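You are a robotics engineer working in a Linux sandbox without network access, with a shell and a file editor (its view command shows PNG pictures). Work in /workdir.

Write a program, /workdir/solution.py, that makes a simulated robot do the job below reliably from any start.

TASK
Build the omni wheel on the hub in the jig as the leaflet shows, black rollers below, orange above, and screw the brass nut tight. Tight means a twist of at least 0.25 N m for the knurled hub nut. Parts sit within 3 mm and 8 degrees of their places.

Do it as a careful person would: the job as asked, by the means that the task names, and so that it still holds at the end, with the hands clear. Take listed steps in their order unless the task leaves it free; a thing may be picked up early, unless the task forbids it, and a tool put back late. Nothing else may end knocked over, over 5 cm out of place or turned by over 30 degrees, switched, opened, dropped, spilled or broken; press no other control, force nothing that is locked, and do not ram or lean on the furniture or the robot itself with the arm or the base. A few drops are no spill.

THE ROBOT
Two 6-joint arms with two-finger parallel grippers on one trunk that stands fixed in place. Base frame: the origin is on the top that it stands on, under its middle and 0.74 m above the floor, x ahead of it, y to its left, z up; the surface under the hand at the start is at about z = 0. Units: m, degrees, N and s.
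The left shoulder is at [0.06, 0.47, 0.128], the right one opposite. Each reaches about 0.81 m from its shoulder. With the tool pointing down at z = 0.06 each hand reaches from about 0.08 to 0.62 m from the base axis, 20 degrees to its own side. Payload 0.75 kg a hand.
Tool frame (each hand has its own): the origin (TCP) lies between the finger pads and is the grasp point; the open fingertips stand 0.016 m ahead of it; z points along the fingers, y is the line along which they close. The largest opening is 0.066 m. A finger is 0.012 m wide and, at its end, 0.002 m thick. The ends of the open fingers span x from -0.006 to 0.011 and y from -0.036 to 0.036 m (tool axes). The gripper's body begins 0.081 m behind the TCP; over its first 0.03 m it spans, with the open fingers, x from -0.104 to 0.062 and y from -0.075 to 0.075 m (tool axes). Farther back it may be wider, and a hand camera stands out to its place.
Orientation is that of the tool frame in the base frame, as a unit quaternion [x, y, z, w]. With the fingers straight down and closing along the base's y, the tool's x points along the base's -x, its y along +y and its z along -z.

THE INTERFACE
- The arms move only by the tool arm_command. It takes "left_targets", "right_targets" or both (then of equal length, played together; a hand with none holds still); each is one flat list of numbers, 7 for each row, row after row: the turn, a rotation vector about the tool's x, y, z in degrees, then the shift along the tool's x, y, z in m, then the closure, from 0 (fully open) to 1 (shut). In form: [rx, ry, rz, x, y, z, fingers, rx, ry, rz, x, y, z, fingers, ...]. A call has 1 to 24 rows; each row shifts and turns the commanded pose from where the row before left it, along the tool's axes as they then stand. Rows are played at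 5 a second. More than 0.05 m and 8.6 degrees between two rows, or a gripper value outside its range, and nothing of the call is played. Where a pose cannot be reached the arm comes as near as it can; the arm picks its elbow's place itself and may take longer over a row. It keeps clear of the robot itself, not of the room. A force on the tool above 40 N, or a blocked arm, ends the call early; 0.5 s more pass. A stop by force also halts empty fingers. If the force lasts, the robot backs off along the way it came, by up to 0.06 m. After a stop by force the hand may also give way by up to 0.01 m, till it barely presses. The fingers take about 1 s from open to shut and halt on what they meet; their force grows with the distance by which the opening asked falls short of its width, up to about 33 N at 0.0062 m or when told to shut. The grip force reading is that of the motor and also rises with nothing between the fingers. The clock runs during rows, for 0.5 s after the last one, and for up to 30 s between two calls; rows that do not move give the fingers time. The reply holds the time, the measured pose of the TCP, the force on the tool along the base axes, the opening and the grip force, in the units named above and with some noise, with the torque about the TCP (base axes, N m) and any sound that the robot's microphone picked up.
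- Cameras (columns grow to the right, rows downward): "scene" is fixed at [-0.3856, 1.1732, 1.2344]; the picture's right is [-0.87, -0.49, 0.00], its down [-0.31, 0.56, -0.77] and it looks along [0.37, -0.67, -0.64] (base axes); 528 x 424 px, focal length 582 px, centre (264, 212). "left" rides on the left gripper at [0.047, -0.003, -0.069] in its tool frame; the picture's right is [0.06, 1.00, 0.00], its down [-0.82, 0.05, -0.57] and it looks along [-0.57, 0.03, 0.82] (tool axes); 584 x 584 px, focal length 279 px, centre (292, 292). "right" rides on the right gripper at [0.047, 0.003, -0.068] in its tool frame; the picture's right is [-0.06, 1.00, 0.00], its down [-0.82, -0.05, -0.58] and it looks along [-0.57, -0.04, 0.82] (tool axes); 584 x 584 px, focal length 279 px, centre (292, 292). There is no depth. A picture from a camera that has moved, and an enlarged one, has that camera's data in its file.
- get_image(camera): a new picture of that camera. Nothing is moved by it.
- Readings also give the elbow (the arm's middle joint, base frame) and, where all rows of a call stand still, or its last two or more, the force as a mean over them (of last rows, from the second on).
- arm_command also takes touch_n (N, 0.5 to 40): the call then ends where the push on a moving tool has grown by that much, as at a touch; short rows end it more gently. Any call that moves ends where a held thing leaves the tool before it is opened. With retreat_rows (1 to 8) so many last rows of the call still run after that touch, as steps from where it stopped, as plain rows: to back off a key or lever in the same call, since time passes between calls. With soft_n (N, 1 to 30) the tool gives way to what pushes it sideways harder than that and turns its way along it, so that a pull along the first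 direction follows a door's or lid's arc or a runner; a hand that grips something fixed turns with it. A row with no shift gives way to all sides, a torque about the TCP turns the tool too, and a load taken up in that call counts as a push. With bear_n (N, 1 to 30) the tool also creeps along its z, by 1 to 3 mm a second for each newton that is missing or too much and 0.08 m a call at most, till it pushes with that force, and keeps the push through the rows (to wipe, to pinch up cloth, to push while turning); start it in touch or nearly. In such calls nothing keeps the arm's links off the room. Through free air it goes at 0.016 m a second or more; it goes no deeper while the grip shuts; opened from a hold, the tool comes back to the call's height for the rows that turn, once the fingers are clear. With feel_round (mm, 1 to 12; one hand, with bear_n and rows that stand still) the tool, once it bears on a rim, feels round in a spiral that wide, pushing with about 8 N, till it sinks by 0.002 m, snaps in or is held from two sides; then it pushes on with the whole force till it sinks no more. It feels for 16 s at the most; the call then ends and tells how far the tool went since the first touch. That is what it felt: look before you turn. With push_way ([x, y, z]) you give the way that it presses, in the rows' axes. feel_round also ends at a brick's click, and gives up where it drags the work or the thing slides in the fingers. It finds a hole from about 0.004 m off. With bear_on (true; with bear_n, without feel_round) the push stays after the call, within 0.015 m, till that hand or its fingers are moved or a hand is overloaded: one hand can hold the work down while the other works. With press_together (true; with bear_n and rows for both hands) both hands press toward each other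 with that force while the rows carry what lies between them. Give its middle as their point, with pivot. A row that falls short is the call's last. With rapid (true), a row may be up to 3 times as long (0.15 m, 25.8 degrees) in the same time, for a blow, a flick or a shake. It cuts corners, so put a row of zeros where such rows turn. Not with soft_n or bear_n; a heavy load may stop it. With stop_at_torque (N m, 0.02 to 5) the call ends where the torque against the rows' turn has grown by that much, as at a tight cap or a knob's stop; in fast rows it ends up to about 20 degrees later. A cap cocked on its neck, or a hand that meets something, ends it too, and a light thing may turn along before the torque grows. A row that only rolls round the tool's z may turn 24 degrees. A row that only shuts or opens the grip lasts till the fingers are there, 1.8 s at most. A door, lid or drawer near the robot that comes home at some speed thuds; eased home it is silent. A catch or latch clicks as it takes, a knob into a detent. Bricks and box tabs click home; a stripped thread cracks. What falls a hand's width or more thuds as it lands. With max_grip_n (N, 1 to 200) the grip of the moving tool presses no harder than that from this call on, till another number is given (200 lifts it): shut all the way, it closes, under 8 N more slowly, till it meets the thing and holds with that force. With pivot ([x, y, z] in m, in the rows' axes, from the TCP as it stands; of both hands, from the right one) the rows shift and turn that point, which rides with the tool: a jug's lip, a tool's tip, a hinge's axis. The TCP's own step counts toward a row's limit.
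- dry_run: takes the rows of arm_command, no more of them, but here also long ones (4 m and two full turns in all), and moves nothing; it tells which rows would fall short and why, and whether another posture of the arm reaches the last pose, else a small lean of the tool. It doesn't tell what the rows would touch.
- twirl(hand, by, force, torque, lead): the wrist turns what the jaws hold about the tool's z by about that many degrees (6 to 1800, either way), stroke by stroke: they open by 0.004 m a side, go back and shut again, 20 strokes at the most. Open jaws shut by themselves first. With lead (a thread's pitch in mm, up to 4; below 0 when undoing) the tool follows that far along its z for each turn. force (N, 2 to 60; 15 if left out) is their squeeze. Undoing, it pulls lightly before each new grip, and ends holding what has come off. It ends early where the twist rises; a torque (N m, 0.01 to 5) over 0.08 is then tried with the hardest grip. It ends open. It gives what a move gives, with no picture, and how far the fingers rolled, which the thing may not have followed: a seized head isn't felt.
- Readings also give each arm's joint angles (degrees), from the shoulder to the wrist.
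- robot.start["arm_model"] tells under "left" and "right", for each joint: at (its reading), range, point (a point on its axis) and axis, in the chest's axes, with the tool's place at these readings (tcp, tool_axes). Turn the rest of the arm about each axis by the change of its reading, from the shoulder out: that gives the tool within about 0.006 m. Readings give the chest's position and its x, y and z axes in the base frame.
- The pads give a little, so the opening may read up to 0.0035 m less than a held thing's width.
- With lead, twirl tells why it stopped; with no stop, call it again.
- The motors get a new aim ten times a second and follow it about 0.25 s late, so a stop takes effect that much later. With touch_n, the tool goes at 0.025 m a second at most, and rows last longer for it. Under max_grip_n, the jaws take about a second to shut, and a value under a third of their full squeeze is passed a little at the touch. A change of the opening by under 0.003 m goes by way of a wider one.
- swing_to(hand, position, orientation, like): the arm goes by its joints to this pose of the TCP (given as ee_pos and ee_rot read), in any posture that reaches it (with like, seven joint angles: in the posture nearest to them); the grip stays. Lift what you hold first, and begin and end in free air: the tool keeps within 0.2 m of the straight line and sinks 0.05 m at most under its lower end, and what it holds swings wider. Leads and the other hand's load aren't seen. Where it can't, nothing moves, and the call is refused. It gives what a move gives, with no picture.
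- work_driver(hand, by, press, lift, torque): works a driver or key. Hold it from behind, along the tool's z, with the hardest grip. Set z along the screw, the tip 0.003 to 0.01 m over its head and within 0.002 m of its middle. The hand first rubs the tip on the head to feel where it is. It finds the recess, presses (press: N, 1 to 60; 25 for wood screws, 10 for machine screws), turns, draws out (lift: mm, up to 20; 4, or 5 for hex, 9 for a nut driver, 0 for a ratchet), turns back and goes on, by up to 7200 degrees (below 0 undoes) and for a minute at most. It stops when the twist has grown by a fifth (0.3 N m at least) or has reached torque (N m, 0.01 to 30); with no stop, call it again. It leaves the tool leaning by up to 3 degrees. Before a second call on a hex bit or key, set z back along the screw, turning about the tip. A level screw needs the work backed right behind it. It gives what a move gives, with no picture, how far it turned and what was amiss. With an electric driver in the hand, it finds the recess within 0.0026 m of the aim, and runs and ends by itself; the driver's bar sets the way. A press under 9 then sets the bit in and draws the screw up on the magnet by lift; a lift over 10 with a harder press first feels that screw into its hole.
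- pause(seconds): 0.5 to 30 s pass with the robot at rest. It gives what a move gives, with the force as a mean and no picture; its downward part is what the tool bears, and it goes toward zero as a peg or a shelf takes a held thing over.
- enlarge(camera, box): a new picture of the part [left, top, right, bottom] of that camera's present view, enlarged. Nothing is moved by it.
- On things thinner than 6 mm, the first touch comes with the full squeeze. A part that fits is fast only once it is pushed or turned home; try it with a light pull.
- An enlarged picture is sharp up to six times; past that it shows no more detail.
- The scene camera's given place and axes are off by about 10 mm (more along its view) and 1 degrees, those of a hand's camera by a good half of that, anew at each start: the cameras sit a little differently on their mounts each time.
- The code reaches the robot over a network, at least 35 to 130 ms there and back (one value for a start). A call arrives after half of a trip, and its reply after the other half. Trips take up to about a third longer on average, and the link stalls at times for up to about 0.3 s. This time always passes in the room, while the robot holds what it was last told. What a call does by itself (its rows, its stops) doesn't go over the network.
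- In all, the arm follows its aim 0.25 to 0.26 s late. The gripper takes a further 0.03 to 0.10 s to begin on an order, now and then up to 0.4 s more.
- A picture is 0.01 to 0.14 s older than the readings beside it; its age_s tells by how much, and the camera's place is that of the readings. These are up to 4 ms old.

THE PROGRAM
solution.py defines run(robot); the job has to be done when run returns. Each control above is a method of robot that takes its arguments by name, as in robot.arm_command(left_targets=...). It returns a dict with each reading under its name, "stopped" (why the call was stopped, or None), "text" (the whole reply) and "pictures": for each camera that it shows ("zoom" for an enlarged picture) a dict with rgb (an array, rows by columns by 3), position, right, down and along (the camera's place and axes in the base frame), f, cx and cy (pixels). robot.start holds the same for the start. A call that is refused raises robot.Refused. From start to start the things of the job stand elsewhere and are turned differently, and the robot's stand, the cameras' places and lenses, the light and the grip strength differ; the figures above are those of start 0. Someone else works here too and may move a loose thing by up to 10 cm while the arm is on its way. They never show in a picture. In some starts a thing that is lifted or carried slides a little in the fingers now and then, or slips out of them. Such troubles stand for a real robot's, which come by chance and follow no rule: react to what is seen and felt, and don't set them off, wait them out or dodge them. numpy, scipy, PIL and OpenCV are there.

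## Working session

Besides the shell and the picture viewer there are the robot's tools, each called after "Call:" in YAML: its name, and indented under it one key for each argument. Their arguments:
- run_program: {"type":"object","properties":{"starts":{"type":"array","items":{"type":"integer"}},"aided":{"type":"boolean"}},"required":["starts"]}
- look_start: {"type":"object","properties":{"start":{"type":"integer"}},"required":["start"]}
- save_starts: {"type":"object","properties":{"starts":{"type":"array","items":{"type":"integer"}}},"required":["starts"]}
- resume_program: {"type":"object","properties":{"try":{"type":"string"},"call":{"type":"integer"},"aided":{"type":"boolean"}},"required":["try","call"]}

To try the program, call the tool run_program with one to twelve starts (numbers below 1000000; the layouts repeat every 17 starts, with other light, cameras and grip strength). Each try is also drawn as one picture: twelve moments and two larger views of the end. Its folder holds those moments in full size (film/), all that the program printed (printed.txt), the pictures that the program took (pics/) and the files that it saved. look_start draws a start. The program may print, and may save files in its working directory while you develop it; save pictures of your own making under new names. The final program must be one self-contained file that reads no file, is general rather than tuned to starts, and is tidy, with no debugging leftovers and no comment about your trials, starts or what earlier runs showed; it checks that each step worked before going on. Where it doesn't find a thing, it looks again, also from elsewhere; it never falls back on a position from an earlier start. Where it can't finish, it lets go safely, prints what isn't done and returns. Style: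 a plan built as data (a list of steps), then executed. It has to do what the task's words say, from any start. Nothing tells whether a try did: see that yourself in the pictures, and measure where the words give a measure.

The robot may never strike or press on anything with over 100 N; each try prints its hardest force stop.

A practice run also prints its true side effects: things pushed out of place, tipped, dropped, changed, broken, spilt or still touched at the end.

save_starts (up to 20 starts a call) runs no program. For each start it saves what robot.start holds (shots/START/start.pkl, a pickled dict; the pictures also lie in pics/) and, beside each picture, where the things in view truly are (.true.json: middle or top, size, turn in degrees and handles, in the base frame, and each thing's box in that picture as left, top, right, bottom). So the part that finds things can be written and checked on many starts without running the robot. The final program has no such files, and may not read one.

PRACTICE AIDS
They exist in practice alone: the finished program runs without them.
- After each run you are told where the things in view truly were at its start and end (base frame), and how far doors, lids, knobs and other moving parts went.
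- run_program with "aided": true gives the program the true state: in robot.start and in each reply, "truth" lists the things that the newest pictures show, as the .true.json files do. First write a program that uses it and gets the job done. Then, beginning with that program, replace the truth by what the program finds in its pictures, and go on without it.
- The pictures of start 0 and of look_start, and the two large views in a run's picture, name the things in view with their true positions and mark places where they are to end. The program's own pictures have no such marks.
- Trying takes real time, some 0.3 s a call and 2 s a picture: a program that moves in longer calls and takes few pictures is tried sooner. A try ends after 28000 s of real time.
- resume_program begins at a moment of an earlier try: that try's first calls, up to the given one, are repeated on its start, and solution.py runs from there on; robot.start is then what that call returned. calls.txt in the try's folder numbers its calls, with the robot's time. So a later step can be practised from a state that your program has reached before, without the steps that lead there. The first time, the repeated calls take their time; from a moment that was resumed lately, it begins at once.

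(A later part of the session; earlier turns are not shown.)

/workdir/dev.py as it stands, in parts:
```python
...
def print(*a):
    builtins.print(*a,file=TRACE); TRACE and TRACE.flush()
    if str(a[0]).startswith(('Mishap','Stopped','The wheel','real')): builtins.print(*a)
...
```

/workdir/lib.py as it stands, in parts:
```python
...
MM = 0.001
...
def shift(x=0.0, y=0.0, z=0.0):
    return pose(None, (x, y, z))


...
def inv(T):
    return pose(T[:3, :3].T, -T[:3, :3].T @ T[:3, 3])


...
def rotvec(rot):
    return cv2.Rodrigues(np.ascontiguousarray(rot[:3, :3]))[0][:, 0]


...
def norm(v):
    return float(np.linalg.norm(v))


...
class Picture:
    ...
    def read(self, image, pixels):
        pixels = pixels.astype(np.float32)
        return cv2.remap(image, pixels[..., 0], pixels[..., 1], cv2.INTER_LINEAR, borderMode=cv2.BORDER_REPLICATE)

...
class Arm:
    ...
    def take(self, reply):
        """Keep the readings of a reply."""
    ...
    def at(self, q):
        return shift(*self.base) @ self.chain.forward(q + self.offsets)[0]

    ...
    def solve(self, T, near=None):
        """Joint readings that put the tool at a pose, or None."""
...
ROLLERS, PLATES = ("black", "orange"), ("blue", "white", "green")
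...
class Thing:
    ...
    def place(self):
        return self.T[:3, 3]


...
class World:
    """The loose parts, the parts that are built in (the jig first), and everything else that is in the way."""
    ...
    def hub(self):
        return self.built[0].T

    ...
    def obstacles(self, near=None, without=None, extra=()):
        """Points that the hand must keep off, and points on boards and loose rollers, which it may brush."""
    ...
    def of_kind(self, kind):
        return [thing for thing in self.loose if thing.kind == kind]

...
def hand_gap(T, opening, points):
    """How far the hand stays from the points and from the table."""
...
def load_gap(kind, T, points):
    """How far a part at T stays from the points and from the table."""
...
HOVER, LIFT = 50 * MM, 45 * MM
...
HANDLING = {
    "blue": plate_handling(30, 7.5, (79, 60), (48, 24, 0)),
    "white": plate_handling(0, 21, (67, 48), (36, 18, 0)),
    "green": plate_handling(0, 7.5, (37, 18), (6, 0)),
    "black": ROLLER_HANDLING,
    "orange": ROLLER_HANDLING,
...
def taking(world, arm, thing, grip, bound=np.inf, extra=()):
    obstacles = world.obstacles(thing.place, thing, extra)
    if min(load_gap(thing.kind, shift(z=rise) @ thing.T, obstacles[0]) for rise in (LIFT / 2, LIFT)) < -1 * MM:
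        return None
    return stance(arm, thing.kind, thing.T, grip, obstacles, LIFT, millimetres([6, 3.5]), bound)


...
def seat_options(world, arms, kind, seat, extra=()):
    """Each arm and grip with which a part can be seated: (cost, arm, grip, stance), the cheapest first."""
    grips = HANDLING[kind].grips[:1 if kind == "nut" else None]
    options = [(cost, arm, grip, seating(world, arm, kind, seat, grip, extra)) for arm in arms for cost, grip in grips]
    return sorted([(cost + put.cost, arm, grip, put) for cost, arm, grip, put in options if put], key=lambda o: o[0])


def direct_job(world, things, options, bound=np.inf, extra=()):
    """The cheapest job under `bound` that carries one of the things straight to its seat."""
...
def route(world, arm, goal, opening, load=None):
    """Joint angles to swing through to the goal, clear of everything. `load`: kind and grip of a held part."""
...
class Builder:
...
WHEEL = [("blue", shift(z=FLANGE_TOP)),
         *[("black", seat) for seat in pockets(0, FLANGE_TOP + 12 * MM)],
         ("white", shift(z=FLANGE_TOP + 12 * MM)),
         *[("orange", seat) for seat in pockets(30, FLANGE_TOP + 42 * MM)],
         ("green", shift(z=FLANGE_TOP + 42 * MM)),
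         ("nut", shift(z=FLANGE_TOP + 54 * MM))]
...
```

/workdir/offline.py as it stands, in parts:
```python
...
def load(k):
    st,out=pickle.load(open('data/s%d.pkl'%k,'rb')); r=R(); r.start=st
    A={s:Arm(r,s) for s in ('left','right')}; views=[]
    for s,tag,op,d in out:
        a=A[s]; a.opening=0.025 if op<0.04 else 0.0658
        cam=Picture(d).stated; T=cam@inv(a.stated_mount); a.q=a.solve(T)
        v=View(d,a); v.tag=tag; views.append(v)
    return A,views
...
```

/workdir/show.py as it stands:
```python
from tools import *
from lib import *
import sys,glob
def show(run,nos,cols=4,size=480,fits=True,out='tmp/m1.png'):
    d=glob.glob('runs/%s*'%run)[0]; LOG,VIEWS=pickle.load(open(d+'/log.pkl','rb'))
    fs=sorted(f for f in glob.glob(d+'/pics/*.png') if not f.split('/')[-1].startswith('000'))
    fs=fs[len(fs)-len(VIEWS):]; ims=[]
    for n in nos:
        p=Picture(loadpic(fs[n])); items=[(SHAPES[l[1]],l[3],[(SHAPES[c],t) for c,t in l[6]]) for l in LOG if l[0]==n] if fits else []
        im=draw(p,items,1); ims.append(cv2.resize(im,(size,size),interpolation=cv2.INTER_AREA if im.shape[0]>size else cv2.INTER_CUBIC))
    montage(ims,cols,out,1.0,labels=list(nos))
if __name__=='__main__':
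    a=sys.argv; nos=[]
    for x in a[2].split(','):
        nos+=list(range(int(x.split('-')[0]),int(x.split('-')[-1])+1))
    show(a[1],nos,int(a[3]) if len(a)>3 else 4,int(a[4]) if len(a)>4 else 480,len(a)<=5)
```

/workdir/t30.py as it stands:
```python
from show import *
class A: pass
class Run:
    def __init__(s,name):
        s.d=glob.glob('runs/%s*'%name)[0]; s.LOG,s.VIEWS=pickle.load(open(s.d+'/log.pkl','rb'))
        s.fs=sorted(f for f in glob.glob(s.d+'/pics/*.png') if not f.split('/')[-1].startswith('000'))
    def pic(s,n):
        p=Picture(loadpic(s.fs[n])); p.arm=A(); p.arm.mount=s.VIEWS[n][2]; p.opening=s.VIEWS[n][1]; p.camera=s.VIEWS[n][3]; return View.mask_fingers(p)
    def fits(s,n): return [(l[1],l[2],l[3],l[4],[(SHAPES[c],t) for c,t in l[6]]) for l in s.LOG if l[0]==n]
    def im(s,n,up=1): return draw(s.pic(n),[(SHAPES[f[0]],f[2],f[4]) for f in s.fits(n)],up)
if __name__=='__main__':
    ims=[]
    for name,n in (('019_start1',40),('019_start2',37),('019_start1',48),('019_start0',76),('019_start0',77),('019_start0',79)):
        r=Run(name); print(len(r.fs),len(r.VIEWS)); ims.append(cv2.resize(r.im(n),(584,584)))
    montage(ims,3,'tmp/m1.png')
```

```bash
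cd /workdir && cat runs/020_start0/trace.txt | cut -c1-150
```

```text
way -1.0 [58.2 31.5 60.6 -0.1 87.9  9.9]
    m v0 (-0.0 -2.6 34.6) 1.5deg s0.71/0.25 Fz1
    m v1 (-1.3 2.0 18.3) 1.4deg s0.69/0.24 Fz-2
    m v2 (0.8 -0.7 20.2) 0.4deg s0.75/0.22 Fz-2
    m v3 (0.3 0.4 17.0) 0.6deg s0.76/0.23 Fz-4
    m v4 (0.1 -0.0 14.9) 0.6deg s0.76/0.21 Fz-4
14 F [-1.3  2.9 -4.3] Tz -0.03 q6 150 lag -0.1
    m v5 (0.3 -0.2 12.8) 1.2deg s0.76/0.21 Fz2
11 F [  8.4 -13.4   2.5] Tz -0.01 q6 150 lag -0.1
    m v6 (0.1 0.2 11.5) 2.2deg s0.74/0.22 Fz1
8 F [ 3.2 -5.5  0.6] Tz -0.05 q6 149 lag -0.0
    m v7 (0.5 -2.4 14.4) 2.0deg s0.76/0.22 Fz9
5 F [ 6.1 -9.9  9.2] Tz 0.00 q6 149 lag -0.4
0 0 F [-2.5  3.6  1.2] Tz 0.01 q6 49 lag -0.7 [-0.   1.4 29.2]
    m v8 (1.8 -4.1 12.1) 99.7deg s0.81/0.21 Fz1
0 1 F [ 1.7 -3.3  4.7] Tz 0.05 q6 -51 lag -0.8 [ 0.2  1.2 29.3]
    m v9 (-1.4 -2.9 12.0) 160.5deg s0.76/0.21 Fz5
0 2 F [ 3.4 -5.6  3. ] Tz 0.03 q6 -151 lag -0.3 [ 0.2  1.7 28.7]
    m v10 (-1.8 0.1 9.7) 59.1deg s0.72/0.20 Fz3
open F [-0.7  0.7 -0.3] Tz 0.00 q6 -151 lag -0.3
nut [ 0.  -1.  12.3] 0.80 1.020611299497337
shut F [ 5.8 -8.2  5. ] Tz 0.03 q6 151 lag -0.1 [ 1.5  0.3 19.9]
1 0 F [-0.4  0.6 -0.3] Tz 0.06 q6 51 lag -0.3 [ 1.1 -0.7 31.6]
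    m v12 (2.3 1.2 8.0) 100.4deg s0.85/0.21 Fz-0
1 1 F [-1.   0.4 -0.8] Tz 0.03 q6 -49 lag -0.5 [-0.2 -2.2 30.9]
    m v13 (-2.0 -1.7 10.1) 160.6deg s0.72/0.24 Fz-1
1 2 F [ 2.3 -5.2  0.2] Tz 0.08 q6 -149 lag -0.8 [-1.1 -0.8 30. ]
    m v14 (-2.0 1.0 7.9) 61.5deg s0.72/0.23 Fz0
open F [ 6.  -7.9  2.9] Tz 0.00 q6 -149 lag -0.7
nut [-0.2 -1.  10. ] 0.80 1.206079107466898
shut F [ 4.5 -8.6  3.8] Tz 0.00 q6 149 lag 0.1 [ 0.   0.1 19. ]
2 0 F [ 0.7 -1.6  0. ] Tz 0.05 q6 50 lag -0.7 [ 0.  -1.4 28.6]
    m v16 (2.4 0.8 6.9) 99.6deg s0.84/0.23 Fz0
2 1 F [ 2.8 -5.   1.7] Tz 0.07 q6 -51 lag -0.5 [-0.6 -1.6 27.9]
    m v17 (-2.4 -2.0 5.2) 160.4deg s0.76/0.21 Fz2
2 2 F [ 2.4 -4.4  0. ] Tz 0.07 q6 -150 lag -0.8 [-0.6 -1.1 27.1]
    m v18 (-2.0 1.2 6.4) 61.5deg s0.68/0.25 Fz0
open F [ 0.5 -0.6  1.2] Tz 0.00 q6 -151 lag -0.4
nut [-0.3 -1.   8.5] 0.81 1.338027480258945
shut F [ 0.9 -0.8  1.3] Tz 0.03 q6 149 lag 0.1 [ 1.9 -0.3 18. ]
3 0 F [-0.1  1.1  0.5] Tz 0.06 q6 50 lag -0.5 [ 0.9 -0.4 26.6]
    m v20 (2.2 1.2 5.5) 100.4deg s0.83/0.23 Fz0
3 1 F [-1.8  1.3  0.8] Tz 0.06 q6 -50 lag -0.5 [ 0.  -1.5 26.3]
    m v21 (-2.3 -1.3 4.1) 160.8deg s0.74/0.23 Fz1
3 2 F [  6.1 -11.5   2.9] Tz 0.04 q6 -150 lag -0.7 [-0.8 -1.  25.2]
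    m v22 (-1.4 0.9 4.8) 60.7deg s0.75/0.25 Fz3
open F [ 5.8 -9.4  3.7] Tz 0.00 q6 -150 lag -0.6
nut [-0.2 -1.2  5.1] 0.79 0.4406518159970711
shut F [-0.2 -0.4  0.7] Tz 0.00 q6 150 lag -0.1 [ 1.1 -0.4 19.4]
4 0 F [  6.6 -11.5   3. ] Tz 0.03 q6 50 lag -0.6 [ 1.  -1.  24.4]
    m v24 (2.4 1.0 3.0) 100.2deg s0.83/0.23 Fz3
4 1 F [  4.6 -10.9   2.5] Tz 0.02 q6 -50 lag -0.5 [-1.  -2.3 23.7]
    m v25 (-2.4 -1.9 1.4) 160.1deg s0.78/0.24 Fz2
4 2 F [ 3.9 -7.   1.3] Tz 0.05 q6 -149 lag -0.7 [-1.3 -0.6 22.6]
    m v26 (-1.8 1.0 1.0) 60.1deg s0.72/0.24 Fz1
open F [ 4.3 -7.2  1.4] Tz 0.00 q6 -150 lag -0.4
nut [-0.   2.8  4.3] 0.80 0.7501973408833249
shut F [ 3.3 -5.6 -0.4] Tz -0.04 q6 150 lag 0.0 [-2.1 -0.2 16.9]
5 0 F [-4.7  7.5  0.9] Tz 0.08 q6 50 lag -0.4 [-1.1  1.8 20.9]
    m v28 (2.4 0.4 2.0) 99.5deg s0.85/0.21 Fz1
5 1 F [-2.8  6.1 -0.5] Tz 0.07 q6 -50 lag -0.7 [ 1.2  3.1 20.3]
    m v29 (-2.3 -2.3 0.1) 160.6deg s0.80/0.23 Fz-0
the left arm was stopped: stopped in row 7 (left hand): the torque grew by the amount asked; the commanded pose is now the measured one
5 2 F [  5.3 -10.2   4.4] Tz -0.14 q6 -88 lag 0.0 [ 1.8  2.7 19.7]
    m v30 (-2.2 -1.4 -0.4) 122.2deg s0.79/0.26 Fz4
   t F [ 4.7 -7.2  2.9] Tz 0.08 q6 -88 lag -1.2
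   t F [  5.9 -10.9   5. ] Tz 0.22 q6 -89 lag -2.0
   t F [ 3.4 -7.8  3.2] Tz 0.34 q6 -89 lag -3.2
   t F [ 4.1 -8.2  2.3] Tz 0.40 q6 -91 lag -3.0
   t F [ 2.2 -5.4  2.2] Tz 0.43 q6 -92 lag -3.4
   t F [-1.8  1.5  0.3] Tz 0.49 q6 -93 lag -3.4
   t F [ 4.  -8.5  1.7] Tz 0.57 q6 -94 lag -4.2
   t F [  6.5 -11.5   4.9] Tz 0.64 q6 -95 lag -4.5
open F [ 2.3 -3.9  1.3] Tz 0.00 q6 -99 lag -0.7
nut [-0.1 -1.3  1.2] 0.82 1.1754611202357468
```

```bash
cd /workdir && export OMP_NUM_THREADS=1 OPENBLAS_NUM_THREADS=1 && sed -n 188,207p runs/019_start3/calls.txt; cat > t31.py <<'E'
from t30 import *
import zlib
def builder(run):
    d=glob.glob('runs/%s*'%run)[0]; k=int(d.split('start')[1]); 
    st=pickle.load(open('shots/%d/start.pkl'%k,'rb'))
    class R: start=st
    b=Builder(R)
    key='k%d'%(int(np.abs(np.array(st['pictures']['scene']['position'])*(1e4,1e7,1e10)).sum())%10**9)
    f=(glob.glob(d+'/*.state')+['states/%s.state'%key])[0]
    dd,loose,built,cal=pickle.loads(zlib.decompress(open(f,'rb').read()))
    b.world=w=World.__new__(World); vars(w).update(dd); w.loose=[Thing(**t) for t in loose]; w.built=[Thing(**t) for t in built]
    for a,c in zip(b.arms,cal): a.offsets,a.mount,a.base=c
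    return b
if __name__=='__main__':
    M=pickle.load(open('runs/019_start3/moves.pkl','rb'))
    for k,m in enumerate(M):
        if abs(m[3][0,3]-0.56)<0.06 and abs(m[3][1,3]+0.15)<0.06 or (abs(m[3][0,3]-0.15)<0.06 and abs(m[3][1,3])<0.06 and k>40): print(k,m[0],m[2][:3,3]*1000,m[3][:3,3]*1000,np.degrees(m[4]).round(),m[5],m[6])
E
python t31.py
```

```text
188 282.4 s enlarge
189 285.7 s swing_to
190 288.4 s swing_to
191 289.4 s swing_to
192 290.6 s arm_command
193 290.7 s get_image
194 296.4 s swing_to
195 296.5 s get_image
196 300.6 s arm_command
197 301.8 s arm_command
198 303.8 s arm_command
199 306.8 s swing_to
200 308.0 s arm_command
201 309.3 s swing_to
202 309.4 s get_image
203 312.2 s arm_command
204 313.4 s arm_command
205 315.8 s arm_command
206 320.9 s swing_to
207 320.9 s get_image
41 right [ 537.6  -139.54   16.7 ] [ 536.98 -140.53   17.27] [  34.   48.   56.    1.   71. -158.] 0.5909090909090909 0.0273
42 right [ 537.06 -139.55   63.33] [ 536.99 -140.02   61.  ] [  34.   46.   50.    1.   79. -159.] 1.0 0.0141
43 right [ 529.1  -146.19  173.42] [ 529.1  -146.28  174.84] [  34.   47.   26.    1.  103. -160.] 1.0 0.0141
44 right [ 536.92 -140.2    16.99] [ 538.22 -139.3    17.99] [  34.   48.   56.    1.   71. -158.] 1.0 0.0141
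45 right [ 531.8  -142.17   66.01] [ 531.98 -143.56   67.58] [  34.   43.   54.    1.   77. -159.] 0.5909090909090909 0.0267
46 right [ 538.49 -138.34   16.95] [ 538.74 -137.91   20.66] [  34.   48.   54.    1.   72. -159.] 0.5909090909090909 0.0267
47 right [ 539.13 -137.89   65.78] [ 538.16 -138.4    64.31] [  34.   46.   49.    1.   79. -159.] 1.0 0.0139
48 right [ 530.17 -144.95  176.13] [ 529.77 -145.34  179.85] [  34.   47.   25.    1.  103. -160.] 1.0 0.0139
49 right [ 537.48 -139.2    18.45] [ 537.89 -137.19   19.45] [  34.   43.   64.   -1.   62. -157.] 1.0 0.0139
50 right [ 526.55 -141.88   66.76] [ 525.28 -141.13   67.49] [  35.   38.   65.   -1.   66. -157.] 0.5909090909090909 0.0268
51 right [ 538.61 -136.13   16.71] [ 537.06 -136.02   14.69] [  34.   49.   54.    1.   72. -159.] 0.5909090909090909 0.0268
52 right [ 537.57 -136.2    59.92] [ 536.72 -137.1    58.17] [  34.   47.   49.    1.   79. -159.] 1.0 0.0141
53 right [ 528.51 -143.92  175.72] [ 528.91 -144.02  175.64] [  34.   48.   23.    1.  104. -160.] 1.0 0.0141
54 right [ 537.12 -136.99   13.72] [ 538.48 -137.42   15.01] [  34.   48.   55.    1.   71. -159.] 1.0 0.0141
55 right [ 532.57 -140.26   64.59] [ 532.43 -141.37   65.78] [  34.   44.   53.    1.   78. -159.] 0.5909090909090909 0.027
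56 right [ 539.72 -136.76   16.71] [ 539.02 -137.5    19.75] [  34.   48.   54.    1.   72. -159.] 0.5909090909090909 0.027
57 right [ 539.22 -137.6    64.75] [ 538.37 -138.99   61.71] [  34.   46.   49.    1.   79. -160.] 1.0 0.0136
58 right [159.12  54.84  18.85] [159.    54.87  18.77] [78. 55. 41.  3. 98.  2.] 1.0 0.0138
60 left [141.52 -40.42  16.83] [140.58 -39.79  19.36] [ 84.  45.  61.  -6.  80. -17.] 0.5909090909090909 0.0269
61 left [140.71 -40.5   64.17] [139.93 -38.75  61.41] [ 84.  43.  57.  -6.  86. -18.] 1.0 0.0139
62 left [139.93 -38.75  61.41] [140.06 -39.54  60.89] [ 84.  43.  58.  -6.  86. -18.] 1.0 0.0139
63 left [141.4  -40.71  18.38] [141.25 -41.98  19.26] [ 84.  45.  61.  -6.  80. -17.] 1.0 0.0139
64 left [140.07 -48.29  68.82] [140.05 -47.37  68.43] [ 84.  44.  53.  -6.  88. -18.] 0.5909090909090909 0.0265
65 left [140.82 -41.64  16.74] [140.81 -41.08  16.87] [ 84.  46.  60.  -6.  81. -18.] 0.5909090909090909 0.0265
66 left [140.91 -41.17  61.97] [140.09 -40.54  57.12] [ 84.  44.  56.  -6.  87. -18.] 1.0 0.014
67 left [140.09 -40.54  57.12] [140.09 -40.44  57.41] [ 84.  44.  56.  -6.  87. -18.] 1.0 0.014
68 left [140.82 -41.09  15.77] [141.03 -41.68  16.78] [ 84.  46.  60.  -6.  80. -17.] 1.0 0.014
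69 left [139.62 -48.61  66.16] [139.9  -48.65  65.55] [ 84.  46.  51.  -6.  90. -18.] 0.5909090909090909 0.0269
70 left [140.28 -42.26  16.69] [140.38 -43.3   17.  ] [ 84.  46.  60.  -6.  80. -18.] 0.5909090909090909 0.0269
71 left [138.12 -49.87 108.35] [138.8  -47.99 106.62] [ 84.  45.  45.  -6.  97. -19.] 0.5909090909090909 0.0269
72 left [139.64 -43.79  17.08] [138.71 -44.5   17.71] [ 84.  46.  59.  -6.  81. -17.] 0.5909090909090909 0.0269
73 left [139.01 -44.51  61.82] [138.49 -43.84  58.63] [ 84.  44.  55.  -6.  87. -18.] 1.0 0.0136
```

```bash
cd /workdir && export OMP_NUM_THREADS=1 OPENBLAS_NUM_THREADS=1 && cat > t32.py <<'E'
from t31 import *
b=builder('019_start3'); w=b.world
w.built+=[Thing(k,w.hub@s) for n,(k,s) in enumerate(WHEEL[:14]) if k in PLATES or n in(1,2,3,8,9)]
w.loose=[t for t in w.loose if t.kind not in('blue','white')]
op=seat_options(w,b.arms,'green',w.hub@WHEEL[14][1]); print([(round(o[0]),o[1].side) for o in op])
job=direct_job(w,w.of_kind('green'),op); arm=job.arm; print(job.cost)
w.loose.remove(job.thing)
arm.q=arm.solve(shift(z=LIFT)@job.take.tool); goal=arm.solve(shift(z=52*MM)@job.put.tool)
print(np.degrees(arm.q))
for q in route(w,arm,goal,0.014,('green',job.grip)): print(np.degrees(q),arm.at(q)[:3,3])
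# second case
arm=b.arms[0]; M=pickle.load(open('runs/019_start3/moves.pkl','rb')); arm.q=M[61][4]
pts=np.vstack(w.obstacles()); T=arm.tool; print('gaps',hand_gap(T,0.014,pts),load_gap('green',T@inv(job.grip),pts))
for th in w.loose: print(th.kind,th.place.round(3),end='; ')
b=builder('019_start2'); w=b.world
w.built+=[Thing(k,w.hub@s) for n,(k,s) in enumerate(WHEEL[:15]) if k in PLATES]
w.loose=[t for t in w.loose if t.kind in ROLLERS and norm(t.place[:2]-(0.186,-0.01))>0.02]
for dx in (-4,-2,0,2,4):
  nut=Thing('nut',shift(0.132+dx*MM,0.024+dx*MM,0)); arm=b.arms[1]
  t=taking(w,arm,nut,HANDLING['nut'].grips[0][1]); print(dx,t and (t.cost,np.degrees(arm.solve(t.tool))))
r=Run('019_start2')
for n in (84,85):
  for f in r.fits(n):
    if f[0]=='nut': T=r.VIEWS[n][3]@f[2]; print(n,f[3],T[:3,3],rotvec(T)*57.3)
E
python t32.py; grep -A12 "RELAY nut" runs/019_start2/trace.txt | cut -c1-150 | head -30
```

```text
[(1, 'left'), (3, 'left'), (4, 'left'), (5, 'right'), (7, 'right'), (7, 'left'), (9, 'right')]
15.241091116798437
[ 26.52  51.9   38.82   8.63  85.65 133.4 ]
[ 26.48  51.12  25.28   8.65  99.89 134.85] [ 0.56 -0.18  0.14]
[ 59.39  46.38  32.96   6.6   95.48 153.36] [0.33 0.04 0.15]
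gaps 0.029129531353712643 0.02109649986504733
black [0.47 0.44 0.01]; black [0.41 0.58 0.01]; black [0.46 0.32 0.01]; nut [ 0.47  0.52 -0.  ]; black [0.38 0.17 0.01]; orange [ 0.3  -0.05  0.01]; black [0.35 0.31 0.01]; black [0.47 0.25 0.01]; orange [ 0.45 -0.36  0.01]; orange [ 0.33 -0.4   0.01]; orange [ 0.14 -0.28  0.01]; orange [ 0.06 -0.27  0.01]; orange [ 0.42 -0.01  0.01]; -4 (np.float64(0.6582079077102791), array([ 81.37,  34.77,  79.32,   1.85,  66.49, -21.94]))
-2 (np.float64(0.0642587232774634), array([81.17, 35.19, 78.56,  1.87, 66.83, -2.14]))
0 (np.float64(0.07010892629467552), array([80.98, 35.62, 77.8 ,  1.87, 67.17, -2.34]))
2 (np.float64(0.07590623975928139), array([80.79, 36.04, 77.02,  1.87, 67.52, -2.53]))
4 (np.float64(0.08165125242573575), array([80.59, 36.48, 76.24,  1.87, 67.87, -2.72]))
84 0.7169403814314864 [ 0.13  0.02 -0.  ] [  1.23   0.59 -80.78]
85 0.7716317776508694 [ 0.13  0.03 -0.  ] [  2.4    1.24 -80.77]
RELAY nut left cost 2 from [431.9 173.8  -0.6] lean 0/0 v82 call 237 t649
SEAT nut right cost 0 from [132.  24.   0.] lean 0/0 v84 call 249 t677
Mishap: the nut part cannot be taken as planned
SEAT nut right cost 2 from [131.4  24.6  -0.4] lean 0/0 v88 call 262 t718
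Mishap: the nut part cannot be taken as planned
SEAT nut right cost 1 from [132.8  21.1   3. ] lean 1/0 v91 call 272 t750
Mishap: the nut part cannot be taken as planned
SEAT nut right cost 2 from [132.7  20.8   5.6] lean 1/0 v95 call 284 t788
    m v96 (2.5 -2.9 30.9) 2.0deg s0.72/0.83 Fz-7
    m v97 (-0.1 0.5 19.8) 0.4deg s0.72/0.83 Fz1
    m v98 (1.3 0.8 14.0) 0.7deg s0.75/0.82 Fz2
nut on [ 1.3  0.8 14.   0.7]
time_s: 566.4
```

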